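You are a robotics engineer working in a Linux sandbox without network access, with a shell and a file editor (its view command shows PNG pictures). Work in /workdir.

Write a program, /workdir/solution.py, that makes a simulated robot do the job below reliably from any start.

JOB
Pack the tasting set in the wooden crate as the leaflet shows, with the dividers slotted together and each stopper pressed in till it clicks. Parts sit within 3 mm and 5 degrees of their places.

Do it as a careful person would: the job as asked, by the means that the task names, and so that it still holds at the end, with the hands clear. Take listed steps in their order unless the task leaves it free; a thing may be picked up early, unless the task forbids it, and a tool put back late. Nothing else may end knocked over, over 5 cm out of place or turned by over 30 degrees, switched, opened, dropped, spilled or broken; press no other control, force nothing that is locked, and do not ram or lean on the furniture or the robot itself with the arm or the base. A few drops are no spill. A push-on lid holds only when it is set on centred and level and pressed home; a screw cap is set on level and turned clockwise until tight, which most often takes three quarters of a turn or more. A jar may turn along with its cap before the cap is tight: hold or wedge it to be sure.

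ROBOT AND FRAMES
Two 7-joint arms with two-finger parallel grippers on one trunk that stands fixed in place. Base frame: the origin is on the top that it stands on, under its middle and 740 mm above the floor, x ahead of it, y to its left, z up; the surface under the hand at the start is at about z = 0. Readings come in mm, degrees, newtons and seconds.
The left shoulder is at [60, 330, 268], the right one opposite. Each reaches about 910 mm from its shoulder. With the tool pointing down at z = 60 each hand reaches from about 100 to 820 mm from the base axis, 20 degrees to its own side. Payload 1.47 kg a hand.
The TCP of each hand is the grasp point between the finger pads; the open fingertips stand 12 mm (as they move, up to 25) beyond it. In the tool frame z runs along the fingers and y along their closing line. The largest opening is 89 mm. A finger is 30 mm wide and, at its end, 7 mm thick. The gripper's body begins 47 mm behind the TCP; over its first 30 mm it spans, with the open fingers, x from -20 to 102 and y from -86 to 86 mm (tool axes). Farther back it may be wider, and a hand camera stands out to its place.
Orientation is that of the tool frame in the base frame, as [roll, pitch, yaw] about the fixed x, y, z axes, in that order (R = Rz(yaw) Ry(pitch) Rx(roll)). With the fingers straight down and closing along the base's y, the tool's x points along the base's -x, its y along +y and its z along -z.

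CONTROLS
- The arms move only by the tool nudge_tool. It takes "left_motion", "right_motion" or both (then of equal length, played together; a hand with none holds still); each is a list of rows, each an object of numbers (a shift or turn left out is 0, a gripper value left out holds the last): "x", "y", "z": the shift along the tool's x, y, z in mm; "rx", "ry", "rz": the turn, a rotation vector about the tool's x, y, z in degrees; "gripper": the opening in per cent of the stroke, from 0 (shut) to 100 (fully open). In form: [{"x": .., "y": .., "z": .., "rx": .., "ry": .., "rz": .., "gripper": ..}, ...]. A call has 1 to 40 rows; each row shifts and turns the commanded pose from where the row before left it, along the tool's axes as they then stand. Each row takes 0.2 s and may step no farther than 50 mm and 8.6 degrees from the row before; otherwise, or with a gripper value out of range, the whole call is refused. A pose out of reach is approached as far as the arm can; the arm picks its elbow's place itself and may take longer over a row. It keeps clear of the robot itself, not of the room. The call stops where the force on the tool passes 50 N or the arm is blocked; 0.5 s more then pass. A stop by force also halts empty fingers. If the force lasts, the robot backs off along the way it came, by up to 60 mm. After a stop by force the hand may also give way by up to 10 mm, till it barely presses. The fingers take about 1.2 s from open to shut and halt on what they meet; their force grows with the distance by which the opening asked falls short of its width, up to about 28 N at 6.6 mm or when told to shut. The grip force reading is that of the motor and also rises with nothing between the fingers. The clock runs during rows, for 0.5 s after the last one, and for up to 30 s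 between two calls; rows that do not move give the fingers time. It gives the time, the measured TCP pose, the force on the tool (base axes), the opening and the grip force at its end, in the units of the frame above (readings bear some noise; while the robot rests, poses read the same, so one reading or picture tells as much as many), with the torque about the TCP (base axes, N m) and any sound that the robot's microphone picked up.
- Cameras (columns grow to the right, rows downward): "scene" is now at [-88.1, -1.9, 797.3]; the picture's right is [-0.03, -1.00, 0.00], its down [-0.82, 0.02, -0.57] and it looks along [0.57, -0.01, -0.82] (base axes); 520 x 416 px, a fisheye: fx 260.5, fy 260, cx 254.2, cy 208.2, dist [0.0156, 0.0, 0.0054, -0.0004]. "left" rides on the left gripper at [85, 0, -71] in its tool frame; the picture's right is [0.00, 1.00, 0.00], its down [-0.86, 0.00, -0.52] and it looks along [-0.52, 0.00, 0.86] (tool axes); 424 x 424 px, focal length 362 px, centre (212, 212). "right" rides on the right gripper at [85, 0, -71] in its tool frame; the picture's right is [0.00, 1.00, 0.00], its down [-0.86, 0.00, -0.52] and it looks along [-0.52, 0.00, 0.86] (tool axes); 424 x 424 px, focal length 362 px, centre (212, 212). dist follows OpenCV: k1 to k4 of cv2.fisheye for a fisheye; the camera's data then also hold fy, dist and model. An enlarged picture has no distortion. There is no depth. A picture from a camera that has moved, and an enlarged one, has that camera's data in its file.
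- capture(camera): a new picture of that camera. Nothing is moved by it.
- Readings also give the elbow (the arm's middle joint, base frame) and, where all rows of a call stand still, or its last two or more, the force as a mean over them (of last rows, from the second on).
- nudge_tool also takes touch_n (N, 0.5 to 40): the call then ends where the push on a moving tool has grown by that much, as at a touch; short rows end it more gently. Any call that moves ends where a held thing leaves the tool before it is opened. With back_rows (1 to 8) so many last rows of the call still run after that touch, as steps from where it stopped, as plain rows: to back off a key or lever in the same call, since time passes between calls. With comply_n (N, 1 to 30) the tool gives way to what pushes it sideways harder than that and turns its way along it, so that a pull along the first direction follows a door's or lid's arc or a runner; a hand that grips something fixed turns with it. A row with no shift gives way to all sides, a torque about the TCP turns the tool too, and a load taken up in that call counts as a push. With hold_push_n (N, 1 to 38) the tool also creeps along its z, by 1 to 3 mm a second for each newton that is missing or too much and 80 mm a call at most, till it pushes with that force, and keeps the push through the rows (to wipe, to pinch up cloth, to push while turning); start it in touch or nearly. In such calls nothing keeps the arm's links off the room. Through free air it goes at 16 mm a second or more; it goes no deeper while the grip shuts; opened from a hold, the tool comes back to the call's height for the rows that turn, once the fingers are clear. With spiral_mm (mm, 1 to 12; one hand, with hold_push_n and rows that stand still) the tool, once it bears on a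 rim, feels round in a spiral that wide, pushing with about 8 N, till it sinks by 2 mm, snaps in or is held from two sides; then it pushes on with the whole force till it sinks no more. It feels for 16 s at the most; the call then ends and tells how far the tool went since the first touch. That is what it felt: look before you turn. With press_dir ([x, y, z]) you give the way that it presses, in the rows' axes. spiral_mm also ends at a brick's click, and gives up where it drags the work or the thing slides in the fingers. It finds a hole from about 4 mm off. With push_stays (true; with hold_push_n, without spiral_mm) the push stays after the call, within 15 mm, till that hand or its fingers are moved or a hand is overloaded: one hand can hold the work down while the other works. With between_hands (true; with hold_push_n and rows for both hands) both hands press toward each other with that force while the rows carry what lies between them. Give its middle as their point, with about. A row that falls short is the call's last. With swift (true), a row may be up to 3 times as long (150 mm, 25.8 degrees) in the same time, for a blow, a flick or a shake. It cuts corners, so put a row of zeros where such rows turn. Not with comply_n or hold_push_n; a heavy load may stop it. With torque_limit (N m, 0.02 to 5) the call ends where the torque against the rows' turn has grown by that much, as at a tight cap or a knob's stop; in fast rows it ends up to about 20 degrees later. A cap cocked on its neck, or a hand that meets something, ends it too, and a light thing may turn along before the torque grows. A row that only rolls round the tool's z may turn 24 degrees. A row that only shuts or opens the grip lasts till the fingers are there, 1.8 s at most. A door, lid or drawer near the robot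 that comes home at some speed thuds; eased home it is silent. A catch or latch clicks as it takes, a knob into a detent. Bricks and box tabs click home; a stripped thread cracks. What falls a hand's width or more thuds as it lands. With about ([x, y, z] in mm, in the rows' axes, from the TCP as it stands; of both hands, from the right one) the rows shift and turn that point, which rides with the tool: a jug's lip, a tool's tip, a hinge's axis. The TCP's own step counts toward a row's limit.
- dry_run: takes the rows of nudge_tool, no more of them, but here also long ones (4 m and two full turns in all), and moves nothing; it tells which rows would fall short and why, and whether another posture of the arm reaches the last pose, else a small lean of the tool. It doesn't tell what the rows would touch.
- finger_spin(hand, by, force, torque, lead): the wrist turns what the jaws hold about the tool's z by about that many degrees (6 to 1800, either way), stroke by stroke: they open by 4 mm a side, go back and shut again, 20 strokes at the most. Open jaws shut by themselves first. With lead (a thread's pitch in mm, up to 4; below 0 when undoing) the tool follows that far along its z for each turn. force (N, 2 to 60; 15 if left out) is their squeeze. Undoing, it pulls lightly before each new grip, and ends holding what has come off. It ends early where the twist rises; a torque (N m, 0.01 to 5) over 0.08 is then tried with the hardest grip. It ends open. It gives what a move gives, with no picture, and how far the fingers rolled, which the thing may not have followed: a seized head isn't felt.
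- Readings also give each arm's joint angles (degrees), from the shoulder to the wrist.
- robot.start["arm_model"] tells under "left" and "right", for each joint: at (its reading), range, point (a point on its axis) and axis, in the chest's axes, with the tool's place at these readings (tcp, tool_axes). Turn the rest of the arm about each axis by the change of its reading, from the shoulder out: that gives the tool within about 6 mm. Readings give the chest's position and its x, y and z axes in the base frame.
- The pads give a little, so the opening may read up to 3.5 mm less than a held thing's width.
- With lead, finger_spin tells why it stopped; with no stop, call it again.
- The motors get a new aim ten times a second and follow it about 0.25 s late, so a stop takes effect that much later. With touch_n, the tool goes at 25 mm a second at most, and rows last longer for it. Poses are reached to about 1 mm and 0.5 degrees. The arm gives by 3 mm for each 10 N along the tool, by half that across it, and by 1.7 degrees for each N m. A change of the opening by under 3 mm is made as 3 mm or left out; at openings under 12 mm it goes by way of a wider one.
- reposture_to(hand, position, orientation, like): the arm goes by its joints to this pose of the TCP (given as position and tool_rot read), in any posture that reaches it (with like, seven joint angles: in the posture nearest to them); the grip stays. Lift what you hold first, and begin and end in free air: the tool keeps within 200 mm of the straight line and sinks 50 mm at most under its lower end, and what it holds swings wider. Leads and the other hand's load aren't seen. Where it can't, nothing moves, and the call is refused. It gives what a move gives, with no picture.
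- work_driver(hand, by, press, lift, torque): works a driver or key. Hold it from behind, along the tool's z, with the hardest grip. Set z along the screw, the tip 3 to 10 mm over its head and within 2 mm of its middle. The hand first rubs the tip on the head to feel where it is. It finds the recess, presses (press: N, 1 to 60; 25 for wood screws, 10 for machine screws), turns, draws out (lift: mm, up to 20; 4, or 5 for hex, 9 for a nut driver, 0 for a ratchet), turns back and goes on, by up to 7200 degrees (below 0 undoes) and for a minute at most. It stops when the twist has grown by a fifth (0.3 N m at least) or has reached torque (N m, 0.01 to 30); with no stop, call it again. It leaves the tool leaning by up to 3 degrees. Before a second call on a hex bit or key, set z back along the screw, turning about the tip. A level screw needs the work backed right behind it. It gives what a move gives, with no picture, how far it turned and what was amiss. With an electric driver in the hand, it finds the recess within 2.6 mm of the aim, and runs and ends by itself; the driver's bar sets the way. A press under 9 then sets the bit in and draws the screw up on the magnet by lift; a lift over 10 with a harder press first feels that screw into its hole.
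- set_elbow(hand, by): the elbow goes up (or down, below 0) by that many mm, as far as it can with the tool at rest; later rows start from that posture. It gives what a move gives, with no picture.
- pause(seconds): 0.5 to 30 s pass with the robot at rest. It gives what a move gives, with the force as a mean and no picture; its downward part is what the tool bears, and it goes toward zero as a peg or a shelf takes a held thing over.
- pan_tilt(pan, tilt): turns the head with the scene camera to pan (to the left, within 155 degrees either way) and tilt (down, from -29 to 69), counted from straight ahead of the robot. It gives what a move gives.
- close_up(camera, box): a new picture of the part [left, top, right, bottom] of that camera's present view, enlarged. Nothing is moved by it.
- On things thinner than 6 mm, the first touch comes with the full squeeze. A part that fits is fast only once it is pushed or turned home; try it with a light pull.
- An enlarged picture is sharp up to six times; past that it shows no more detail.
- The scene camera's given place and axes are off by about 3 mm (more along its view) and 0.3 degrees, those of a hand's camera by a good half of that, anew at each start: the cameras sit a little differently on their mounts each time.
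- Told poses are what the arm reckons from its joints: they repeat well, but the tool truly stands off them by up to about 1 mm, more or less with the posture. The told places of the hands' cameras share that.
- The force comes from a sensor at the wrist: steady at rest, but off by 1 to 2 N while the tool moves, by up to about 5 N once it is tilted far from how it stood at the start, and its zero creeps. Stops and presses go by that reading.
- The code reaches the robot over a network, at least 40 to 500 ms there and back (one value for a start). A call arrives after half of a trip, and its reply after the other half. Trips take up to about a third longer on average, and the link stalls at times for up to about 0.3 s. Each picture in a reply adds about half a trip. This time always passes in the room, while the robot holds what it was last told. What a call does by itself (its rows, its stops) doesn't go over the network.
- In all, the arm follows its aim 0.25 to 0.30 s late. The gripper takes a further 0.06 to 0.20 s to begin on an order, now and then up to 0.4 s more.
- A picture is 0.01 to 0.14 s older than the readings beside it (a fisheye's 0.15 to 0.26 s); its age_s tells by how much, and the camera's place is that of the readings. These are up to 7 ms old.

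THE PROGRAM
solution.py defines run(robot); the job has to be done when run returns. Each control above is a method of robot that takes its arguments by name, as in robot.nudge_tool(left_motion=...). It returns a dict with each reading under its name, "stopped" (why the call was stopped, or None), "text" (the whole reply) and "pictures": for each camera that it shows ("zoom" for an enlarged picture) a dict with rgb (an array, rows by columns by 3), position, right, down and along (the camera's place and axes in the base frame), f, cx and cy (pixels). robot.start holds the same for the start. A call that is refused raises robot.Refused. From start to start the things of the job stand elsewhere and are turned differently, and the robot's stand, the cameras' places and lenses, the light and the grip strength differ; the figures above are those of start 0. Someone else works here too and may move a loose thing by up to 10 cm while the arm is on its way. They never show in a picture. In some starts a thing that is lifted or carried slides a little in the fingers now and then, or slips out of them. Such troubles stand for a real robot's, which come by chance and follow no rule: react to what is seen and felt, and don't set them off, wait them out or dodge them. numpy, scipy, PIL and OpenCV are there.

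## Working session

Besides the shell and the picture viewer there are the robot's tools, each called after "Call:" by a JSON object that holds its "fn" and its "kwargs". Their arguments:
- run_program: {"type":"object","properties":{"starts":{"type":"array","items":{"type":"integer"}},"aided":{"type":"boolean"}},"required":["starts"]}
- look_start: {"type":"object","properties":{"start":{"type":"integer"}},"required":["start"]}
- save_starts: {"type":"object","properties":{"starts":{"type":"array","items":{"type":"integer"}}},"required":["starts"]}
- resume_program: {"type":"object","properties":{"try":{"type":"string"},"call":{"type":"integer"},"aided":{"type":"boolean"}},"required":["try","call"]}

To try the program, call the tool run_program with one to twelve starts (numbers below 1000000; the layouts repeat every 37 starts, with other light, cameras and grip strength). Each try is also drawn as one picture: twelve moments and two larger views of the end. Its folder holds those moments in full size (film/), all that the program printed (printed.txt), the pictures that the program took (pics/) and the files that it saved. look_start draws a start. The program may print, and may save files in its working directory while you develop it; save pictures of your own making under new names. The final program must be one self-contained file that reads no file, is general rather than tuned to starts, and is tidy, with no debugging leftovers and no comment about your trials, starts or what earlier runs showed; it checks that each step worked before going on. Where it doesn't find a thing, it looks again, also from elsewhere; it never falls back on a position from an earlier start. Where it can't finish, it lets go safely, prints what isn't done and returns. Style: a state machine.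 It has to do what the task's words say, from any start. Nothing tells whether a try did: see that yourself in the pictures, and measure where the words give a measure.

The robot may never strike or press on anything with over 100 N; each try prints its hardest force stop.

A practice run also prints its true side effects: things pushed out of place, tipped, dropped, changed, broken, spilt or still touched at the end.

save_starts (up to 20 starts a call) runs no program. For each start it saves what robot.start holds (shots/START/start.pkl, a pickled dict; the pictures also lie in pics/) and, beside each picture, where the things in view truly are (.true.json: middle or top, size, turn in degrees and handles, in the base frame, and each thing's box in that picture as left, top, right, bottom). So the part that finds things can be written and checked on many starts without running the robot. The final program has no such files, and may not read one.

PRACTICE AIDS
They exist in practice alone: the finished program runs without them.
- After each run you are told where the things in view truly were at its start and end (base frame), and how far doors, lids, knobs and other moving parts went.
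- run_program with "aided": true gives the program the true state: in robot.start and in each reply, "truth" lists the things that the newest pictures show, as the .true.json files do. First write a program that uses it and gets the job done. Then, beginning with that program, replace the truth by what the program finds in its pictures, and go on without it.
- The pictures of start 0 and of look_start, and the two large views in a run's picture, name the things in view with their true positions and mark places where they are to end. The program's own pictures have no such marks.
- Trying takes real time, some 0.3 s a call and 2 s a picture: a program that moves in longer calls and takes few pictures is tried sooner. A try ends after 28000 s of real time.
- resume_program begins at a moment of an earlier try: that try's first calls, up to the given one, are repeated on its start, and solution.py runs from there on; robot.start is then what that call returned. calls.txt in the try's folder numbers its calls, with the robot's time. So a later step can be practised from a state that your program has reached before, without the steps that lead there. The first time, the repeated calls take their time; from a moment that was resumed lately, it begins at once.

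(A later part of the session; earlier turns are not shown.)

```bash
cd /workdir; cat src/d_fixtures.py src/e_solids.py
```

```text
# ---------------------------------------------------------------- crate, mat, leaflet and stand

MAT_HALF, MAT_TOP = np.array([400.0, 150.0]), 9.0
CRATE_HALF, CRATE_INSIDE = np.array([122.5, 92.0]), np.array([112.5, 84.0])
CRATE_HEIGHT, CRATE_FLOOR, PITCH = 52.0, 6.0, 57.0
RIM, FLOOR = MAT_TOP + CRATE_HEIGHT, MAT_TOP + CRATE_FLOOR
STAND_HALF, STAND_HEIGHT, STAND_PITCH = np.array([76.0, 15.0]), 15.0, 55.0
LEAFLET_HALF_WIDTH, LEAFLET_LENGTH, LEAFLET_SLOPE = 210.0, 297.0, rad(59)
LEAFLET_UP = np.array([0, math.cos(LEAFLET_SLOPE), math.sin(LEAFLET_SLOPE)])


def rectangle(half, z, spacing, outward=1):
    """Its edges; the short sides are sampled more densely, so that they count about as much as the long ones."""
    a, b = half
    return np.vstack([mirrored(line((-a, b, z), (a, b, z), outward * Y, spacing), 1),
                      mirrored(line((a, -b, z), (a, b, z), outward * X, spacing * max(b / a, 0.35)), 0)])


def flat_poses(rows, z):
    """Places and turns for rows of x, y and yaw."""
    return np.column_stack([rows[:, :2], np.full(len(rows), z)]), about_z(rows[:, 2])


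def grid_search(score, xs, ys, yaws):
    rows = np.stack(np.meshgrid(xs, ys, yaws), -1).reshape(-1, 3)
    values = np.concatenate([score(part) for part in np.array_split(rows, len(rows) // 4000 + 1)])
    return rows[values.argmax()]


def reach_for(view, point, mm):
    """A blur and an edge reach, in pixels, for detail of about this size."""
    blur = min((0.8, 1.6, 3.2, 6.4), key=lambda b: abs(math.log(b * 1.5 * view.pixel_size(point) / mm)))
    return blur, 1.5 * blur


def grey_steps(views, edges, p, R, mm):
    """How much greyer than their surround these outlines are."""
    points, normals = placed(edges, p, R)
    total = 0
    for view in views:
        blur, reach = reach_for(view, p[0], mm)
        image = view.cached(("grey", blur), lambda: cv2.GaussianBlur(view.mask("grey"), (0, 0), blur))
        total = total + view.steps(image, points, normals, reach).mean(1)
    return total / len(views)


def bright_steps(views, edges, p, R, mm):
    """How clearly these edges show as those of a bright, flat top."""
    points, normals = placed(edges, p, R)
    total = 0
    for view in views:
        blur, reach = reach_for(view, p[0], mm)
        step = view.steps(view.colour(blur), points, normals, reach)
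        total = total + (0.5 * strength(step) + 0.5 * soft(step[..., 0], 0.25)).mean(1)
    return total / len(views)


def fit_flat(score, start, z, sizes, arm):
    """Fit x, y and yaw from coarse to fine; arm is the thing's half length."""
    for mm in sizes:
        start, value = maximise(lambda rows: score(*flat_poses(rows, z), mm), start, [mm, mm, mm / arm], 6, 60)
    return flat_pose(start[0], start[1], z, start[2]), value


def as_row(pose):
    return [pose.p[0], pose.p[1], pose.yaw]


MAT_EDGES = rectangle(MAT_HALF, MAT_TOP, 40)
CRATE_EDGES = np.vstack([rectangle(CRATE_HALF, CRATE_HEIGHT, 6), rectangle(CRATE_INSIDE, CRATE_HEIGHT, 6, -1)])
STAND_EDGES = rectangle(STAND_HALF, STAND_HEIGHT, 5)
LEAFLET_EDGES = np.vstack([line((-LEAFLET_HALF_WIDTH, 0, 3), (LEAFLET_HALF_WIDTH, 0, 3), -LEAFLET_UP, 20),
                           mirrored(line(LEAFLET_HALF_WIDTH * X, LEAFLET_HALF_WIDTH * X + 200 * LEAFLET_UP, X, 10), 0)])


def fit_crate(views, guess, sizes=(2.5, 0.8), edges=CRATE_EDGES):
    """The crate's frame, and the score of the part of its edges that is in view."""
    pose, value = fit_flat(lambda p, R, mm: bright_steps(views, edges, p, R, mm), as_row(guess), MAT_TOP, sizes, 100)
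    return pose, value / max(np.mean([view.sees(pose.out(edges[:, :3])) for view in views]), 0.1)


def find_crate(views):
    """The crate's frame: x runs along its rows to the leaflet's right, y to the back row."""
    row = grid_search(lambda rows: bright_steps(views, CRATE_EDGES[::5], *flat_poses(rows, MAT_TOP), 6),
                      np.arange(200, 520, 8), np.arange(-220, 300, 8), np.radians(np.arange(-160, 20, 6)))
    return fit_crate(views, flat_pose(row[0], row[1], MAT_TOP, row[2]), (4, 1.5))


def find_mat(views):
    row = grid_search(lambda rows: grey_steps(views, MAT_EDGES, *flat_poses(rows, 0), 10),
                      np.arange(200, 520, 10), np.arange(-220, 300, 10), np.radians(np.arange(-102, -77, 2)))
    return fit_mat(views, flat_pose(row[0], row[1], 0, row[2]))


def fit_mat(views, guess):
    return fit_flat(lambda p, R, mm: grey_steps(views, MAT_EDGES, p, R, mm), as_row(guess), 0, (5, 2), 300)


def find_leaflet(views, mat):
    """The frame at the middle of the leaning leaflet's lower edge, behind the mat."""
    def score(p, R, mm):
        return grey_steps(views, LEAFLET_EDGES, p, R, mm) + 0.5 * bright_steps(views, LEAFLET_EDGES, p, R, mm)
    x, y, _ = mat.out([0, MAT_HALF[1], 0])
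    row = grid_search(lambda rows: score(*flat_poses(rows, 0), 6), x + np.arange(-10, 80, 6),
                      y + np.arange(-100, 100, 6), mat.yaw + np.radians(np.arange(-12, 13, 2)))
    return fit_flat(score, row, 0, (4, 1.5), 200)


def find_stand(views, mat):
    """The wooden block with holes for the stoppers, near the mat's front edge."""
    def score(p, R, mm):
        return bright_steps(views, STAND_EDGES, p, R, mm) - 0.5 * grey_steps(views, STAND_EDGES, p, R, mm)
    x, y, _ = mat.out([0, -MAT_HALF[1], 0])
    row = grid_search(lambda rows: score(*flat_poses(rows, MAT_TOP), 4), x + np.arange(10, 46, 4),
                      y + np.arange(-120, 120, 4), mat.yaw + np.radians([-4, 0, 4]))
    return fit_flat(score, row, MAT_TOP, (3, 1), 70)


def stand_holes(stand):
    return stand.out([(x, 0, STAND_HEIGHT) for x in (-STAND_PITCH, 0, STAND_PITCH)])


def register(views, crate, mat):
    """The correction of the scene camera's pose that makes it agree with the hand cameras."""
    eye = views[0].pose
    sigma = np.array([3, 3, 4, rad(0.3), rad(0.3), rad(0.3)])

    def score(rows, mm):
        R = eye.R @ turn(-rows[:, 3:]) @ eye.R.T
        moved = [((R @ (pose.p - eye.out(rows[:, :3]))[..., None])[..., 0] + eye.p, R @ pose.R)
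                 for pose in (crate, mat)]
        return (bright_steps(views, CRATE_EDGES, *moved[0], mm) + grey_steps(views, MAT_EDGES, *moved[1], mm)
                - 0.002 * ((rows / sigma) ** 2).sum(1))
    row, _ = maximise(lambda rows: score(rows, 4), np.zeros(6), sigma, 8, 150)
    row, _ = maximise(lambda rows: score(rows, 1.5), row, 0.4 * sigma, 10, 150)
    return eye @ Pose(row[:3], turn(row[3:])) @ eye.inverse()


# ---------------------------------------------------------------- glasses, bottles and stoppers

class Shape:
    """A solid of revolution. Heights count from its middle; its outline runs from the foot to the top."""

    def __init__(self, name, outline, rings, spacing, stances, cork=0.0):
        self.name, self.stances = name, stances      # the middle's height and the axis's rise as it may rest
        outline = np.array(outline, float)
        self.half = outline[-1, 0] / 2
        self.outline = outline - [self.half, 0]
        self.radius, self.coloured_from = outline[:, 1].max(), cork - self.half - 0.1
        closed = np.vstack([(-self.half, 0), self.outline, (self.half, 0)])
        faces = unit(np.diff(closed, axis=0) * [1, -1])[:, ::-1]     # outward normals, as (axial, radial)
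        bands = [(a + (b - a) * (i + 0.5) / n, face, dist(a, b) / n) for a, b, face in zip(closed, closed[1:], faces)
                 for n in [max(1, round(dist(a, b) / spacing))] for i in range(n)]
        skin = [(*self.ring(h, r, angle), *self.ring(*face, angle), 2 * math.pi * r * width / count)
                for k, ((h, r), face, width) in enumerate(bands) for count in [max(3, round(6.3 * r / spacing))]
                for angle in 2 * math.pi * (np.arange(count) + k / 2) / count]
        self.skin = np.array(skin)                   # point, normal, area
        self.coloured = self.skin[:, 2] > self.coloured_from
        self.flanks = np.array([(a + (b - a) * t).tolist() + [*face, dist(a, b) / n]
                                for a, b, face in zip(closed, closed[1:], faces) if face[1] > 0.5
                                for n in [max(1, round(2 * dist(a, b) / spacing))] for t in (np.arange(n) + 0.5) / n])
        self.corners = [(*closed[i], faces[i - 1], faces[i], weight) for i, weight in rings]

    @staticmethod
    def ring(height, radius, angle):
        return radius * math.cos(angle), radius * math.sin(angle), height

    def radius_at(self, height):
        return np.interp(height, *self.outline.T)

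    def distance(self, height, radius):
        """Roughly how far points lie outside it."""
        side = radius - self.radius_at(height)
        for h, r in self.outline:
            side = np.minimum(side, np.hypot(radius - r, height - h))
        end = np.abs(height) - self.half
        return np.hypot(side.clip(0), end.clip(0)) + np.maximum(side, end).clip(None, 0)


UP = math.pi / 2
CORK_LENGTH = 13.0
GOOD_FIT = 0.38      # the edge score of a solid that is surely there
SEEN_FIT = 0.25      # and of one that is seen where it was expected
GLASS = Shape("glass", [(0, 18), (60, 22)], [(1, 0.6), (2, 1.5)], 10, [(30, UP), (20, rad(3.8)), (30, -UP)])
BOTTLE = Shape("bottle", [(0, 22), (56, 22), (65, 18.5), (75, 10), (90, 10), (90.5, 11.5), (95, 11.5)],
               [(1, 0.7), (7, 2.0)], 11, [(47.5, UP), (22, 0.0)])
STOPPER = Shape("stopper", [(0, 7), (CORK_LENGTH, 7), (CORK_LENGTH + 0.01, 12), (24, 12)], [(3, 1.0), (4, 1.5)], 4,
                [(12, UP), (12, 0.0), (11, rad(21)), (12, -UP)], CORK_LENGTH)


def frames(axes):
    """Rotation matrices whose z axes are these."""
    x = unit(np.cross(axes, [0.61, 0.79, 0.03]))
    return np.stack([x, np.cross(axes, x), axes], -1)


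@dataclass(eq=False)
class Solid:
    shape: Shape
    colour: str
    p: np.ndarray        # its middle
    axis: np.ndarray     # from its foot to its top
    fit: float = 0.0     # how well it lay on the edges in the pictures

    def __str__(self):
        return self.shape.name if self.shape is STOPPER else f"{self.colour} {self.shape.name}"

    def moved(self, pose):
        return replace(self, p=pose.out(self.p), axis=pose.R @ self.axis)

    def along(self, height):
        return self.p + np.multiply.outer(height, self.axis)

    def skin(self):
        return Pose(self.p, frames(self.axis)).out(self.shape.skin[:, :3])

    def frames(self, reference):
        """The frames in which it looks the same; the first has its y axis level, or along the reference."""
        side = unit(np.cross(Z, self.axis)) if abs(self.axis[2]) < 0.9 else unit(reference - (reference @ self.axis) * self.axis)
        return np.column_stack([np.cross(side, self.axis), side, self.axis]) @ about_z(np.radians(np.arange(0, 360, 15)))

    def distance(self, points):
        height = (points - self.p) @ self.axis
        return self.shape.distance(height, np.linalg.norm(points - self.along(height), axis=-1))

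    @property
    def tilt(self):
        return math.acos(np.clip(self.axis[2], -1, 1))

    @property
    def lowest(self):
        h, r = self.shape.outline.T
        return float((self.p[2] + h * self.axis[2] - r * math.sin(self.tilt)).min())

    def silhouette(self, view, grow=0.0):
        """Its outline's filling, as a picture."""
        image = np.zeros(view.free.shape, np.uint8)
        frame, around = Pose(self.p, frames(self.axis)), heading(np.linspace(0, 2 * math.pi, 20))
        rings = [view.project(frame.out((r + grow) * around + h * (1 + grow / self.shape.half) * Z))
                 for h, r in self.shape.outline]
        if view.pose.into(self.p)[2] > 50:
            for pair in zip(rings, rings[1:]):
                cv2.fillConvexPoly(image, cv2.convexHull(np.vstack(pair).clip(-3000, 3000).astype(np.int32)), 1)
        return image > 0


def facing_skin(view, shape, p, axes):
    """For a batch of poses: pixels of the skin, and how much of the silhouette each one stands for."""
    R = frames(axes)
    towards = unit(view.pose.p - p)[:, None] @ R
    areas = shape.skin[:, 6] * dot(shape.skin[:, 3:6], towards).clip(0)
    for step in (3, 8, 14) if shape is STOPPER else ():
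        x, y, z = np.moveaxis(shape.skin[:, :3] + step * towards, -1, 0)
        areas *= (np.abs(z) > shape.half) | (np.hypot(x, y) > shape.radius_at(z) - 0.1)
    return view.project(shape.skin[:, :3] @ R.swapaxes(-1, -2) + p[:, None]), areas


def outline_edges(eye, shape, p, axes):
    """For a batch of poses: points, outward normals and lengths of the edges that show from the eye."""
    offset = eye - p
    height = dot(offset, axes)[:, None]
    near = unit(offset - height * axes + 1e-6)
    away = dot(offset, near)[:, None]
    side = np.cross(axes, near)

    def place(h, radial, cos, sin):
        return h[..., None] * axes[:, None] + radial[..., None] * (cos[..., None] * near[:, None] + sin[..., None] * side[:, None])
    parts = []
    h, r, axial, radial, length = shape.flanks.T
    cos = (r - (height - h) * axial / radial) / np.maximum(away, 1e-6)
    length = length * ramp(np.abs(cos), 1, 0.8) * (away / np.hypot(away, height)) ** (4 if shape is GLASS else 2)
    length = length * (h > shape.coloured_from)
    cos = cos.clip(-1, 1)
    for sin in (np.sqrt(1 - cos ** 2), -np.sqrt(1 - cos ** 2)):
        parts.append((place(h, r, cos, sin), place(axial, radial, cos, sin), length))
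    angle = np.linspace(0, 2 * math.pi, 24, endpoint=False)[None]
    cos, sin = np.cos(angle), np.sin(angle)
    for h, r, below, above, weight in shape.corners:
        front = [ramp((axial * (height - h) + radial * (away * cos - r)) / np.hypot(away, height), -0.05, 0.05)
                 for axial, radial in (below, above)]
        point = place(np.array(h), np.array(r), cos, sin)
        normal = unit(np.cross(place(np.array(0.0), np.array(1.0), -sin, cos), offset[:, None] - point))
        normal *= np.sign(dot(normal, place(*np.array(below + above), cos, sin)))[..., None]
        parts.append((point, normal, weight * r * 0.26 * np.abs(front[0] - front[1])))
        if shape is GLASS and h > 0:
            outward = normal * np.sign(dot(normal, place(np.array(0.0), np.array(1.0), cos, sin)))[..., None]
            steep = ramp(height / np.hypot(away, height), 0.75, 0.95)
            parts.append((point, outward, weight * r * 0.26 * front[0] * front[1] * steep))
    points, normals, lengths = (np.concatenate(part, 1) for part in zip(*parts))
    return points + p[:, None], normals, lengths


def edge_score(views, solid, p, axes, mm, floor):
    """How well outlines at these poses lie, above the floor, on edges of the solid's colour; close views count most."""
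    total = weight = 1e-6
    for view in views:
        points, normals, lengths = outline_edges(view.pose.p, solid.shape, p, axes)
        blur, reach = reach_for(view, solid.p, mm)
        lengths = lengths * (points[..., 2] > floor) / max(view.pixel_size(solid.p), 0.3)
        total = total + (lengths * soft(view.steps(view.tint(solid.colour, blur), points, normals, reach), 0.15)).sum(1)
        weight = weight + lengths[0] @ (0.2 + 0.8 * view.sees(points[0]))
    return total / weight


def area_score(views, images, shape, p, axes):
    """The sum of the images (a channel for colour, one for cork) over the silhouettes, in square mm."""
    total = 0
    for view, image in zip(views, images):
        pixels, areas = facing_skin(view, shape, p, axes)
        values = view.read(image, pixels)
        values = np.where(shape.coloured, values[..., 0], values[..., 1])
        clear = 1 if shape is STOPPER else 1.5 * areas / shape.skin[:, 6]      # glass seen at a slant shows no colour
        total = total + (areas * np.where(values < 0, clear * values, values)).sum(1)
    return total


def showing(view, solid):
    """The part of its silhouette that is in view, and the part of that which has its colour."""
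    pixels, areas = facing_skin(view, solid.shape, solid.p[None], solid.axis[None])
    areas = areas * solid.shape.coloured
    seen = areas * view.read(view.free, pixels)
    return seen.sum() / areas.sum(), (seen * view.read(view.mask(solid.colour), pixels)).sum() / max(seen.sum(), 1e-6)


def fit_solid(views, solid, shift, swing, sizes=(2.0, 0.7), floor=-10.0):
    """Fit a solid to its edges. It may shift by about each row of shift and swing by about each row of swing."""
    views = [view for view in views if showing(view, solid)[0] > 0.25]
    shift, swing = np.reshape(shift, (-1, 3)), np.reshape(swing, (-1, 3))

    def poses(rows):
        return solid.p + rows[:, :len(shift)] @ shift, turn(rows[:, len(shift):] @ swing) @ solid.axis
    row, value = np.zeros(len(shift) + len(swing)), 0.0
    for k, mm in enumerate(sizes if views else ()):
        row, value = maximise(lambda rows: edge_score(views, solid, *poses(rows), mm, floor) - 0.004 * (rows ** 2).sum(1),
                              row, np.full(len(row), 0.4 ** k), 4 + len(row) // 2, 20 + 8 * len(row))
    p, axis = poses(row[None])
    return replace(solid, p=p[0], axis=axis[0]), value


def settle(views, solid, ground, spread=3.0):
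    """Fit a solid that rests on something. One that stands is set squarely on the ground, unless it plainly leans."""
    square, square_value = None, -1.0
    if abs(solid.axis[2]) > math.cos(rad(7)):
        square, _ = fit_solid(views, solid, spread * np.eye(3)[:2], [], (2.0,))
        square = replace(square, p=np.append(square.p[:2], ground(square.p[None])[0] + solid.shape.half),
                         axis=np.sign(solid.axis[2]) * Z)
        square, square_value = fit_solid(views, square, 1.5 * np.eye(3)[:2], [], (1.2, 0.7))
        feet = square.p + 0.8 * solid.shape.radius * heading(np.arange(8) * math.pi / 4)
        if np.ptp(ground(feet)) < 1 and square_value > GOOD_FIT:
            return square, square_value
    free, value = fit_solid(views, solid, spread * np.diag([1, 1, 0.7]), rad(7) * frames(solid.axis).T[:2])
    return (square, square_value) if square_value > 0.87 * value else (free, value)


def track(views, solid, ground):
    """Fit a solid that rests as before, but may have shifted and turned a little."""
    floor = RIM if ground(solid.p[None])[0] == FLOOR and solid.shape is not STOPPER else -10.0
    return fit_solid(views, solid, 3 * np.eye(3)[:2], [rad(6) * Z] * (abs(solid.axis[2]) < 0.99), (3.0, 1.5, 0.7), floor)


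def resting(rows, stance, ground):
    """Middles and axes for rows of x, y and yaw."""
    height, rise = stance
    return (np.column_stack([rows[:, :2], ground(rows, rise == UP) + height]),
            math.cos(rise) * heading(rows[:, 2]) + math.sin(rise) * Z)


class Finder:
    """Finds solids one by one, each time the one that explains most of the coloured pixels still left."""

    def __init__(self, views, ground, region):
        self.views, self.ground, self.region = views, ground, region
        self.left = [view.free.copy() for view in views]
        self.known = []

    def explain(self, solid, margin=1.5):
        self.known.append(solid)
        for view, left in zip(self.views, self.left):
            left[solid.silhouette(view, margin)] = 0

    def evidence(self, colour):
        images = []
        for view, left in zip(self.views, self.left):
            own = view.mask(colour)
            other = sum(view.mask(name) for name in COLOURS if name != colour) + 0.6 * view.mask("yellow")
            other = other.clip(0, 1) * (colour in COLOURS)
            cork = (view.mask("cork") - 0.35) * (1 - own) - own if colour == "brown" else own
            images.append(left[..., None] * np.dstack([own - 0.7 * (1 - own) * (1 - other), cork]))
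        return images

    def seeds(self, images, shape):
        """The places where most views agree on the colour."""
        step = shape.radius / 4
        low, high = self.region
        grid = np.stack(np.meshgrid(np.arange(low[0], high[0], step), np.arange(low[1], high[1], step), [0.0]), -1)[:, :, 0]
        grid[..., 2] = self.ground(grid.reshape(-1, 3)).reshape(grid.shape[:2]) + shape.radius + 2
        doubt = 0.15 if shape is STOPPER else 0.7
        votes = sum(view.at(image, grid)[..., 0].clip(-doubt) for view, image in zip(self.views, images))
        votes = cv2.GaussianBlur(votes, (0, 0), 2)
        peaks = (votes == cv2.dilate(votes, np.ones((9, 9)))) & (votes > 0.1)
        return grid[peaks][np.argsort(-votes[peaks])]

    def guesses(self, views, images, shape, colour, seed):
        """The best pose of each stance near a seed, with its score."""
        found = []
        for stance in shape.stances:
            def score(rows):
                return area_score(views, images, shape, *resting(rows, stance, self.ground))
            lying = abs(stance[1]) < UP
            starts = np.array([(*seed[:2], yaw) for yaw in np.arange(16 if lying else 1) * math.pi / 8])
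            start = starts[score(starts).argmax()]
            for flip in (0, math.pi) if lying else (0,):
                row, value = maximise(score, start + [0, 0, flip], [0.3 * shape.half] * 2 + [0.25], 5, 30)
                p, axis = resting(row[None], stance, self.ground)
                if all(other.distance(p)[0] > 0.5 * shape.radius for other in self.known):
                    found.append((value, Solid(shape, colour, p[0], axis[0])))
        return found

    def next(self, shapes, colour):
        """The best solid of these shapes and this colour, if there is one."""
        evidence = self.evidence(colour)
        for seed in self.seeds(evidence, shapes[0])[:4]:
            near = seed + 30 * heading(np.arange(4) * UP)
            chosen = [i for i, view in enumerate(self.views) if view.sees(near).any() or view.sees(seed[None]).any()]
            views, images = [self.views[i] for i in chosen], [evidence[i] for i in chosen]
            options = [option for shape in shapes for option in self.guesses(views, images, shape, colour, seed)]
            options.sort(key=lambda option: -option[0])
            top, fits = options[0][0] if options else 0.0, []
            for area, guess in options[:4]:
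                if area > 0.6 * max(top, guess.shape.radius ** 2):
                    solid, solid.fit = settle(views, guess, self.ground)
                    area = area_score(views, images, solid.shape, solid.p[None], solid.axis[None])[0]
                    doubt = (solid.shape is GLASS) * (0.25 if solid.axis[2] < -0.5 else 0.1)    # it fits inside a bottle
                    fits.append((solid.fit + area / top - doubt, solid))
            if fits:
                return max(fits, key=lambda fit: fit[0])[1]
        return None
```

```bash
cd /workdir; cat src/f_dividers.py src/g_world.py src/h_plan.py
```

```text
# ---------------------------------------------------------------- dividers

LONG, SHORT, DIVIDER_HEIGHT, DIVIDER_THICKNESS, SLOT_MOUTH = 231.0, 166.0, 45.0, 3.0, 10.0
DIVIDER_FIT = 0.25   # the score of a divider that is really there


def top_edges(length, spacing):
    """The long edges of a divider's top. Its frame lies at the middle of its foot, with x along it."""
    edges = mirrored(line((-length / 2, DIVIDER_THICKNESS / 2, DIVIDER_HEIGHT),
                          (length / 2, DIVIDER_THICKNESS / 2, DIVIDER_HEIGHT), Y, spacing), 1)
    from_slot = np.abs(edges[:, :1] - [-PITCH, 0, PITCH]).min(1)
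    return edges[from_slot > SLOT_MOUTH / 2] if length == LONG else edges


def divider_score(views, length, p, R, mm):
    """How clearly a standing divider shows: by its bright top, and by its ends against the mat."""
    x, top = length / 2, DIVIDER_HEIGHT
    tips = mirrored(line((x, -1, top), (x, 1, top), X, 0.7), 0)
    ends = mirrored(line((x, 0, 8), (x, 0, top), X, 4), 0)
    return (0.6 * bright_steps(views, top_edges(length, 4 * max(mm, 2)), p, R, min(mm, 2))
            + 0.15 * bright_steps(views, tips, p, R, mm) - 0.25 * grey_steps(views, ends, p, R, mm))


@dataclass(eq=False)
class Divider:
    length: float
    pose: Pose

    def __str__(self):
        return "long divider" if self.length == LONG else "short divider"

    @property
    def p(self):
        return self.pose.p

    def frames(self, _):
        return self.pose.R @ about_z(np.array([0, math.pi]))

    def moved(self, pose):
        return replace(self, pose=pose @ self.pose)

    def skin(self):
        return self.pose.out(box_points((-self.length / 2, self.length / 2), (0, 0), (0, DIVIDER_HEIGHT), 15))

    def distance(self, points):
        return box_distance(self.pose.into(points) - DIVIDER_HEIGHT / 2 * Z,
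                            np.array([self.length, DIVIDER_THICKNESS, DIVIDER_HEIGHT]) / 2)


def fit_divider(views, divider, sizes=(2.0, 0.8)):
    pose, value = fit_flat(lambda p, R, mm: divider_score(views, divider.length, p, R, mm),
                           as_row(divider.pose), MAT_TOP, sizes, 100)
    return replace(divider, pose=pose), value


def find_dividers(views, mat, lengths):
    """The dividers of these lengths that stand in the rack, on the left part of the mat."""
    rows = np.stack(np.meshgrid(np.arange(-330, -200, 6.0), np.arange(-130, 150, 1.5), np.radians([-2, 0, 2])), -1).reshape(-1, 3)
    rows = np.column_stack([mat.out(rows * [1, 1, 0])[:, :2], rows[:, 2] + mat.yaw])
    scores = {length: divider_score(views, length, *flat_poses(rows, MAT_TOP), 4) for length in (SHORT, LONG)}
    free, pairs = np.ones(len(rows), bool), []
    for _ in lengths:
        x, y, yaw = rows[free][(scores[SHORT] + scores[LONG])[free].argmax()]
        aside = np.abs(flat_pose(x, y, 0, yaw).into(rows)[:, 1])
        starts = {length: rows[aside < 6][scores[length][aside < 6].argmax()] for length in scores}
        pairs.append({length: fit_divider(views, Divider(length, flat_pose(x, y, MAT_TOP, yaw)), (4, 2, 0.8))
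                      for length, (x, y, yaw) in starts.items()})
        free &= aside > 25
    pairs.sort(key=lambda pair: pair[LONG][1] - pair[SHORT][1])
    fits = [pair[length] for pair, length in zip(pairs, sorted(lengths))]
    return [divider for divider, value in fits if value > DIVIDER_FIT]


DIVIDER_SEATS = ([Divider(LONG, flat_pose(0, y, CRATE_FLOOR, 0)) for y in (PITCH / 2, -PITCH / 2)]
                 + [Divider(SHORT, flat_pose(x, 0, CRATE_FLOOR, math.pi / 2)) for x in (0, PITCH, -PITCH)])


def grid_edges(seats):
    """The edges of the crate's rim and of the dividers that sit in it."""
    return np.vstack([CRATE_EDGES] + [np.hstack(placed(top_edges(seat.length, 7), seat.pose.p, seat.pose.R)) for seat in seats])


# ---------------------------------------------------------------- the table as a whole

def place(shape, colour, column):
    """Where a solid is to end, in the crate's frame."""
    x, y = (column - 1.5) * PITCH, (COLOURS.index(colour) - 1) * PITCH
    return Solid(shape, colour, np.array([x, y, CRATE_FLOOR + shape.half]), Z)


def stopper_on(bottle):
    """A stopper that sits in the bottle's mouth, not yet pressed in."""
    return Solid(STOPPER, "brown", bottle.along(BOTTLE.half + STOPPER.half - CORK_LENGTH + 1), bottle.axis)


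BOTTLE_PLACES = [place(BOTTLE, colour, 0) for colour in COLOURS]
GLASS_PLACES = [place(GLASS, colour, column) for colour in COLOURS for column in (1, 2, 3)]
TABLE = ((-60, -620), (690, 420))
WALL_X, RAIL_HEIGHT = 700.0, 21.0
AMPLE = 15.0        # more room than this makes no difference


def block_distance(pose, half, height, points):
    return box_distance(pose.into(points), np.append(half, height))


def rod_distance(a, b, radius, points):
    a, b = np.array(a, float), np.array(b, float)
    part = ((points - a) @ (b - a) / dist(a, b) ** 2).clip(0, 1)
    return np.linalg.norm(points - a - part[..., None] * (b - a), axis=-1) - radius


def post_distance(x, y, radius, height, points):
    side, top = np.hypot(points[..., 0] - x, points[..., 1] - y) - radius, points[..., 2] - height
    return np.hypot(side.clip(0), top.clip(0)) + np.maximum(side, top).clip(None, 0)


def find_cloth(views):
    """Points that fill the yellow cloth: those that no view shows as anything else."""
    grid = np.stack(np.meshgrid(np.arange(0, 700, 6.0), np.arange(-760, -150, 6.0), np.arange(3, 64, 6.0)), -1).reshape(-1, 3)
    yellow = other = 0
    for view in views:
        cloth = cv2.morphologyEx(view.mask("yellow"), cv2.MORPH_CLOSE, np.ones((9, 9)))
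        glass = sum(view.mask(name) for name in COLOURS)
        yellow = yellow + view.at(cloth * view.free, grid)
        other = other + view.at((1 - cloth - glass).clip(0) * view.free, grid)
    return grid[(yellow > 1.5) & (other < 0.5)]


class World:
    """What is known of the things on the table."""

    def __init__(self):
        self.mat = self.crate = self.stand = self.rack = self.leaflet = flat_pose(5000, 0, 0, 0)    # not seen yet
        self.cloth = None
        self.racked, self.loose = [], []            # dividers and solids still to be packed
        self.seated = []                            # the filled ones of DIVIDER_SEATS
        self.packed = {}                            # place: the solid in it, in the crate's frame
        self.corked, self.pressed = set(), set()    # places of bottles

    def contents(self):
        solids = {place: solid.moved(self.crate) for place, solid in self.packed.items()}
        return [*solids.values()] + [stopper_on(solids[place]) for place in solids if place in self.corked]

    def unseen(self):
        """The shapes and colours of the solids that are neither packed nor known to lie about."""
        wanted = Counter([(place.shape, place.colour) for place in BOTTLE_PLACES + GLASS_PLACES if place not in self.packed]
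                         + [(STOPPER, "brown")] * (len(BOTTLE_PLACES) - len(self.corked)))
        return wanted - Counter((solid.shape, solid.colour) for solid in self.loose)

    def places_for(self, solid):
        """The free places for a solid, the nearest first; a stopper's are those of the open bottles."""
        if solid.shape is STOPPER:
            return [place for place in reversed(BOTTLE_PLACES) if place in self.packed and place not in self.corked]
        free = [place for place in BOTTLE_PLACES + GLASS_PLACES
                if place not in self.packed and (place.shape, place.colour) == (solid.shape, solid.colour)]
        return sorted(free, key=lambda place: dist(self.crate.out(place.p), solid.p) > PITCH / 2)

    def ground(self, points, upright=True):
        """The height of what a thing would rest on at these places; only upright ones go into holes and cells."""
        flat = points * [1, 1, 0]

        def on(pose, half):
            return (np.abs(pose.into(flat)[..., :2]) < half).all(-1)
        in_hole = np.linalg.norm(flat[..., None, :2] - stand_holes(self.stand)[:, :2], axis=-1).min(-1) < 13
        return np.select([in_hole & upright, on(self.stand, STAND_HALF), on(self.crate, CRATE_INSIDE), on(self.mat, MAT_HALF)],
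                         [MAT_TOP + STAND_HEIGHT - CORK_LENGTH + 1, MAT_TOP + STAND_HEIGHT, FLOOR if upright else RIM - 1, MAT_TOP], 0.0)

    def wood_distance(self, points):
        return np.minimum(block_distance(self.crate, CRATE_HALF, CRATE_HEIGHT, points),
                          block_distance(self.stand, STAND_HALF, STAND_HEIGHT, points))

    def room(self, centres, radii, without=None, enough=AMPLE):
        """How far balls are from everything but the table, the mat, the crate and the stand."""
        x, y, z = np.moveaxis(self.leaflet.into(centres), -1, 0)
        leaflet = np.maximum.reduce([np.abs(x) - LEAFLET_HALF_WIDTH - 3, z * LEAFLET_UP[1] - y * LEAFLET_UP[2] - 3,
                                     y - 190, z - LEAFLET_LENGTH * LEAFLET_UP[2] - 5])
        room = np.minimum.reduce(
            [leaflet, WALL_X - centres[..., 0], block_distance(self.rack, (45, 100), RAIL_HEIGHT, centres),
             post_distance(0, 0, 53, 57, centres), box_distance(centres - [0, 0, 108], np.array([85, 31, 14])),
             rod_distance((-20, 0, 60), (-130, 0, 750), 28, centres)]
            + [post_distance(*shoulder(hand)[:2], *size, centres) for hand in SIDE for size in ((68, 18), (60, 330))]) - radii
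        radii = np.broadcast_to(radii, room.shape)
        low = centres[..., 2] - radii < 130 + enough
        points, sizes, nearest = centres[low], radii[low], room[low]
        for thing in self.racked + self.loose + self.contents():
            if without is None or dist(thing.p[:2], without.p[:2]) > 8:
                near = np.linalg.norm(points - thing.p, axis=-1) - sizes < enough + (125 if isinstance(thing, Divider) else 55)
                if near.any():
                    nearest[near] = np.minimum(nearest[near], thing.distance(points[near]) - sizes[near])
        if self.cloth is not None:
            near = box_distance(points - (self.cloth.mins + self.cloth.maxes) / 2, (self.cloth.maxes - self.cloth.mins) / 2) - sizes < enough
            nearest[near] = np.minimum(nearest[near], self.cloth.query(points[near])[0] - sizes[near])
        room[low] = nearest
        return room.clip(None, enough)

    def clearance(self, centres, radii, without=None):
        """The least room of each set of balls. Flat, firm things are known well, so less room is needed there."""
        firm = np.minimum.reduce([centres[..., 2], block_distance(self.mat, MAT_HALF, MAT_TOP, centres), self.wood_distance(centres)])
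        return np.minimum(4 * (firm - radii - 1.2), self.room(centres, radii, without)).min(-1)

    def spots(self, without, count, shun=None):
        """Free, level places on which a thing can be set down, away from the one to shun."""
        grid = np.stack(np.meshgrid(np.arange(140, 620, 15.0), np.arange(-520, 420, 15.0), [0.0]), -1).reshape(-1, 3)
        grid[:, 2] = self.ground(grid)
        level = np.ptp(self.ground(grid[:, None] + 36 * heading(np.arange(8) * math.pi / 4)), axis=1) < 1
        room = np.minimum(self.room(grid + 15 * Z, 0.0, without, 100.0), self.wood_distance(grid))
        merit = np.where(level & (room > 45), room - 0.1 * np.linalg.norm(grid - [330, -200, 0], axis=1), -np.inf)
        if shun is not None:
            merit[np.linalg.norm(grid - shun.p, axis=1) < 200] = -np.inf
        spots = []
        while len(spots) < count and merit.max() > -np.inf:
            spots.append(grid[merit.argmax()])
            merit[np.linalg.norm(grid - spots[-1], axis=1) < 100] = -np.inf
        return spots

    def skyline(self):
        """A height that no loose thing reaches, wherever someone may have put it."""
        return max([RIM] + [MAT_TOP + 2 * solid.shape.half for solid in self.loose]) + 8


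# ---------------------------------------------------------------- planning

BACK_OFF = 70.0         # a thing is looked at, and left, from this far
LEAN_COST = 12.0        # for each square radian
SLACK = 10.0            # a plan is looked for only if it may save this much
READY = {hand: np.radians([25, -25, 0, 120, 0, 85, 0]) for hand in SIDE}

# Where the pads may hold a solid: the height over its foot, the place on the pad (across, and back from the tip), a cost.
GRIPS = {GLASS: [(55, 0, 7, 0), (44, 0, 10, 0.5), (30, 0, 10, 1)],
         BOTTLE: [(84, 0, 8, 0), (44, 0, 11, 1.5), (30, 0, 11, 1.5), (16, 0, 11, 3)],
         STOPPER: [(18.5, x, 4, abs(x) / 3) for x in (0, 4, -4, 8, -8)] + [(16.5, x, 2.5, 7) for x in (12, -12)]}


@dataclass
class Grasp:
    thing: object       # as it lies in the tool frame
    width: float
    cost: float = 0.0
    lever: float = 0.0  # from the thing's middle to the pads

    @property
    def opening(self):
        """The gap with which the fingers come and go."""
        return 22.0 if isinstance(self.thing, Divider) else 2 * self.thing.shape.radius + 8

    def tool_poses(self, target, reference):
        """Places and turns of the tool with which the held thing is where the target is."""
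        if isinstance(self.thing, Divider):
            own = self.thing.pose.R
        else:
            side = unit(Y - self.thing.axis[1] * self.thing.axis)
            own = np.column_stack([np.cross(side, self.thing.axis), side, self.thing.axis])
        R = target.frames(reference) @ own.T
        return target.p - R @ self.thing.p, R


def solid_grasps(shape):
    """The ways to hold a solid across its axis, at every angle to the fingers, that its shape allows."""
    grasps, heights = [], np.linspace(-shape.half, shape.half, 96)
    for height, across, depth, cost in GRIPS[shape]:
        height -= shape.half
        tip = tip_reach(2 * shape.radius_at(height))
        for angle in np.radians(np.arange(-135, 136, 15)):
            axis = np.array([math.sin(angle), 0, -math.cos(angle)])
            solid = Solid(shape, "", np.array([across, 0, tip - depth]) - height * axis, axis)
            x, _, z = solid.along(heights).T
            width = 2 * shape.radius_at(heights[(np.abs(x) < 15) & (z < tip) & (z > tip - 43)]).max()
            hand = hand_balls(width)
            if (solid.distance(hand[:, :3]) - 1.3 * hand[:, 3]).min() > -0.6 and width < 2 * shape.radius_at(height) + 4:
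                grasps.append(Grasp(solid, width, cost + 0.12 * abs(height * axis[0]), abs(height)))
    return grasps


def divider_grasp(length):
    """At its middle, with the fingertips 21 mm below its top."""
    return Grasp(Divider(length, Pose((tip_reach(DIVIDER_THICKNESS) + DIVIDER_HEIGHT - 21) * Z, FINGERS_DOWN)), DIVIDER_THICKNESS)


@dataclass
class Station:
    """A tool pose at which a thing is taken or left, with the way out of it."""
    target: object
    pose: Pose
    way: np.ndarray
    q: np.ndarray       # the arm's posture, backed off
    cost: float

    @property
    def above(self):
        return self.pose.shifted(BACK_OFF * self.way)


@dataclass
class Plan:
    hand: str
    grasp: Grasp
    pick: Station
    put: Station

    @property
    def cost(self):
        return self.grasp.cost + self.pick.cost + self.put.cost


def carried(balls_, p, R):
    """Where the balls of the tool frame are, for a batch of tool poses."""
    return balls_[:, :3] @ R.swapaxes(-1, -2) + p[..., None, :], balls_[:, 3]


class Planner:
    def __init__(self, world, arms):
        self.world, self.arms = world, arms
        self.grasps = {shape: solid_grasps(shape) for shape in GRIPS}
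        self.failed = []        # tool poses at which something went wrong

    def arm_cost(self, hand, q, short):
        """What postures cost; endless where they fall short, lie at a limit or touch something."""
        margin = np.degrees(joint_margin(q))
        room = self.world.clearance(*arm_balls(hand, q))
        stretch = (rad(25) - q[..., 3]).clip(0) + (rad(15) - np.abs(q[..., 5])).clip(0)
        cost = 0.3 * (20 - margin).clip(0) + 0.3 * (AMPLE - room) + 20 * stretch + 0.7 * np.abs(q - self.arms.joints(hand)).max(-1)
        return np.where((short < 1) & (margin > 5) & (room > 0), cost, np.inf)

    def station(self, hand, targets, grasp, without, least=1.5, slanted=False):
        """The best station for any of the targets, with at least that much room; its way is upright or slanted with the tool."""
        poses = [grasp.tool_poses(target, self.world.crate.R[:, 1]) for target in targets]
        p, R = (np.concatenate(part) for part in zip(*poses))
        index = np.repeat(np.arange(len(targets)), len(poses[0][0]))
        opened = hand_balls(grasp.opening)
        keep = R[:, 2, 2] < 0.04
        p, R, index = p[keep], R[keep], index[keep]
        room = self.world.clearance(*carried(np.vstack([opened, finger_balls(grasp.width)]), p, R), without)
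        if not (room > least).any():
            return None
        p, R, index, room = (part[room > least] for part in (p, R, index, room))
        q, short = posture(hand, p, R)
        lean = np.arccos(-R[:, 2, 2].clip(-1, 1))
        cost = self.arm_cost(hand, q, short) + LEAN_COST * lean ** 2
        cost += 3 * (np.linalg.norm(R - self.arms.tool(hand).R, axis=(1, 2)) > 0.2)
        for pose in self.failed:
            cost += 20 * (np.linalg.norm(p - pose.p, axis=1) < 15) * (np.linalg.norm(R - pose.R, axis=(1, 2)) < 0.3)
        order = np.argsort(cost + 1.2 * (8 - room).clip(0))[:min(10, np.isfinite(cost).sum())]
        options = [(i, Z, 0.0) for i in order] + [(i, -R[i, :, 2], 2.0) for i in order if slanted and 0.2 < lean[i] < 1.1]
        if not options:
            return None
        order, way, extra = (np.array(part) for part in zip(*options))
        p, R, room = p[order], R[order], room[order]
        load = balls(grasp.thing.skin()[::3])
        for back in (8, 18, 32, 50, BACK_OFF):
            own = grasp.thing.distance(opened[:, :3] + back * way[:, None] @ R) - opened[:, 3]
            room = np.minimum.reduce([room, self.world.clearance(*carried(opened, p + back * way, R), without), 4 * own.min(1) - 3])
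            if back > 30:
                room = np.minimum(room, 4 + self.world.room(*carried(load, p + back * way, R), without).min(1))
        q, short = follow(hand, q[order], p + BACK_OFF * way, R, 2)
        cost = np.where((room > least) & (short < 1), cost[order] + extra + 1.2 * (8 - room).clip(0), np.inf)
        i = cost.argmin()
        return Station(targets[index[order[i]]], Pose(p[i], R[i]), way[i], q[i], cost[i]) if cost[i] < 70 else None

    def press_station(self, hand, top):
        """A station at which the shut fingertips are at this point."""
        spot = Solid(STOPPER, "", top - STOPPER.half * Z, Z)
        tips = Solid(STOPPER, "", (tip_reach(0) + STOPPER.half) * Z, -Z)
        return self.station(hand, [spot], Grasp(tips, 0.0), spot, -20.0)

    def plan(self, hand, thing, goals, limit):
        """The best way, below a cost limit, to bring a thing to one of the goals, which all have the same tilt."""
        if isinstance(thing, Divider):
            options = [(0.0, divider_grasp(thing.length))]
        else:
            options = [(grasp.cost + LEAN_COST * sum((math.acos(-grasp.thing.axis[2]) - end.tilt) ** 2 for end in (thing, goals[0])),
                        replace(grasp, thing=replace(grasp.thing, colour=thing.colour)))
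                       for grasp in self.grasps[thing.shape] if grasp.lever * math.sin(thing.tilt) < 33]
        best = None
        for bound, grasp in sorted(options, key=lambda option: option[0]):
            if bound + SLACK > limit:
                break
            pick = self.station(hand, [thing], grasp, thing, slanted=True)
            put = pick and grasp.cost + pick.cost < limit and self.station(hand, goals, grasp, thing)
            if put and Plan(hand, grasp, pick, put).cost < limit:
                best = Plan(hand, grasp, pick, put)
                limit = best.cost
        return best

    def best_plan(self, hands, thing, stages):
        """The best plan for any of the stages: sets of goals, each with the cost of what is then left to do."""
        best, least = None, 100.0
        for later, goals in stages:
            for extra, hand in zip((later, later + 8), hands):
                plan = self.plan(hand, thing, goals, least - extra)
                if plan:
                    best, least = plan, plan.cost + extra
        return best

    def resting_goals(self, solid, shun=None):
        """Stages on the table: standing, and lying or a little above that."""
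        spots = self.world.spots(solid, 5, shun) if isinstance(solid, Solid) else []
        if not spots:
            return []
        height, rise = solid.shape.stances[1]
        axes = math.cos(rise) * heading(np.radians(np.arange(90, 271, 45))) + math.sin(rise) * Z
        return ([(20, [replace(solid, p=spot + (solid.shape.half + 1) * Z, axis=Z) for spot in spots])]
                + [(42 + drop, [replace(solid, p=spot + (height + drop) * Z, axis=axis) for spot in spots[:3] for axis in axes])
                   for drop in ((1, 6, 11) if solid.shape is STOPPER else (1,))])

    def refuge(self, hand, grasp, pick):
        """A station at which to get rid of a held thing: on a free spot, or else where it was taken."""
        for _, goals in self.resting_goals(grasp.thing.moved(pick.pose)):
            station = self.station(hand, goals, grasp, None, 0.0)
            if station:
                return station
        return pick

    def viewpoints(self, hand, point, count):
        """Tool poses from which the hand's camera sees a point closely, from different sides."""
        yaws = np.radians(np.arange(0, 360, 20))
        R = np.concatenate([tool_down(yaws, rad(dip) - CAMERA_DIP) for dip in (50, 66)])
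        sight = R @ [-math.cos(CAMERA_DIP), 0, math.sin(CAMERA_DIP)]
        p = point - 290 * sight - R @ CAMERA_AT
        q, short = posture(hand, p, R)
        line_of_sight = point - np.arange(50, 200, 12)[:, None] * sight[:, None]
        hidden = np.minimum(self.world.room(line_of_sight, 0.0), self.world.wood_distance(line_of_sight)).min(1)
        cost = self.arm_cost(hand, q, short) + np.repeat([0, 2], len(yaws)) + (12 - hidden).clip(0)
        cost[self.world.clearance(*carried(hand_balls(STROKE), p, R)) < 12] = np.inf
        chosen = []
        while len(chosen) < count and cost.min() < np.inf:
            chosen.append(cost.argmin())
            apart = np.abs(wrap(np.tile(yaws, 2) - yaws[chosen[-1] % len(yaws)]))
            cost += np.where(apart < rad(30), np.inf, 12 * (rad(110) - apart).clip(0))
        return [Pose(p[i], R[i]) for i in sorted(chosen, key=lambda i: q[i, 6])]

    def route(self, hand, goal, q_goal, load, floor):
        """Poses that lead to the goal: up, across as low as there is room above the floor, and down."""
        start, q_start = self.arms.tool(hand), self.arms.joints(hand)
        for knots in ([q_start, q_goal], [q_start, READY[hand], q_goal]):
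            q = np.vstack([q_start] + [np.linspace(a, b, 2 + int(np.abs(a - b).max() / rad(4)))[1:] for a, b in zip(knots, knots[1:])])
            p, R = forward(hand, q)[:2]
            part = np.linspace(0, 1, len(q))[:, None]
            p += (1 - part) * (start.p - p[0]) + part * (goal.p - p[-1])
            R[0], R[-1], p[:, 2] = start.R, goal.R, np.linspace(start.p[2], goal.p[2], len(q))
            centres, radii = carried(load, p, R)
            ends = self.world.clearance(centres[[0, -1]], radii).min()
            lowest = (p[:, 2] - (centres[..., 2] - radii).min(1)).max() + floor
            for level in lowest + np.array([0, 20, 45, 75, 110, 150, 200, 260]):
                across = np.column_stack([p[:, :2], p[:, 2].clip(level)])
                legs = [np.linspace(start.p, across[0], 5)[:-1], across, np.linspace(across[-1], goal.p, 5)[1:]]
                path, at = np.vstack(legs), np.r_[[0] * 4, 0:len(q), [-1] * 4]
                room = self.world.clearance(*carried(load, path, R[at]))
                if room.min() > min(ends, 8) - 2 and room[4:-4].min() > (min(ends, 12) - 2 if level < p[[0, -1], 2].max() else 12):
                    postures, short = follow(hand, q[at], path, R[at], 3)
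                    if short.max() < 3 and self.world.clearance(*arm_balls(hand, postures)).min() > 0:
                        return [start, *map(Pose, across, R), goal]
        return None
```

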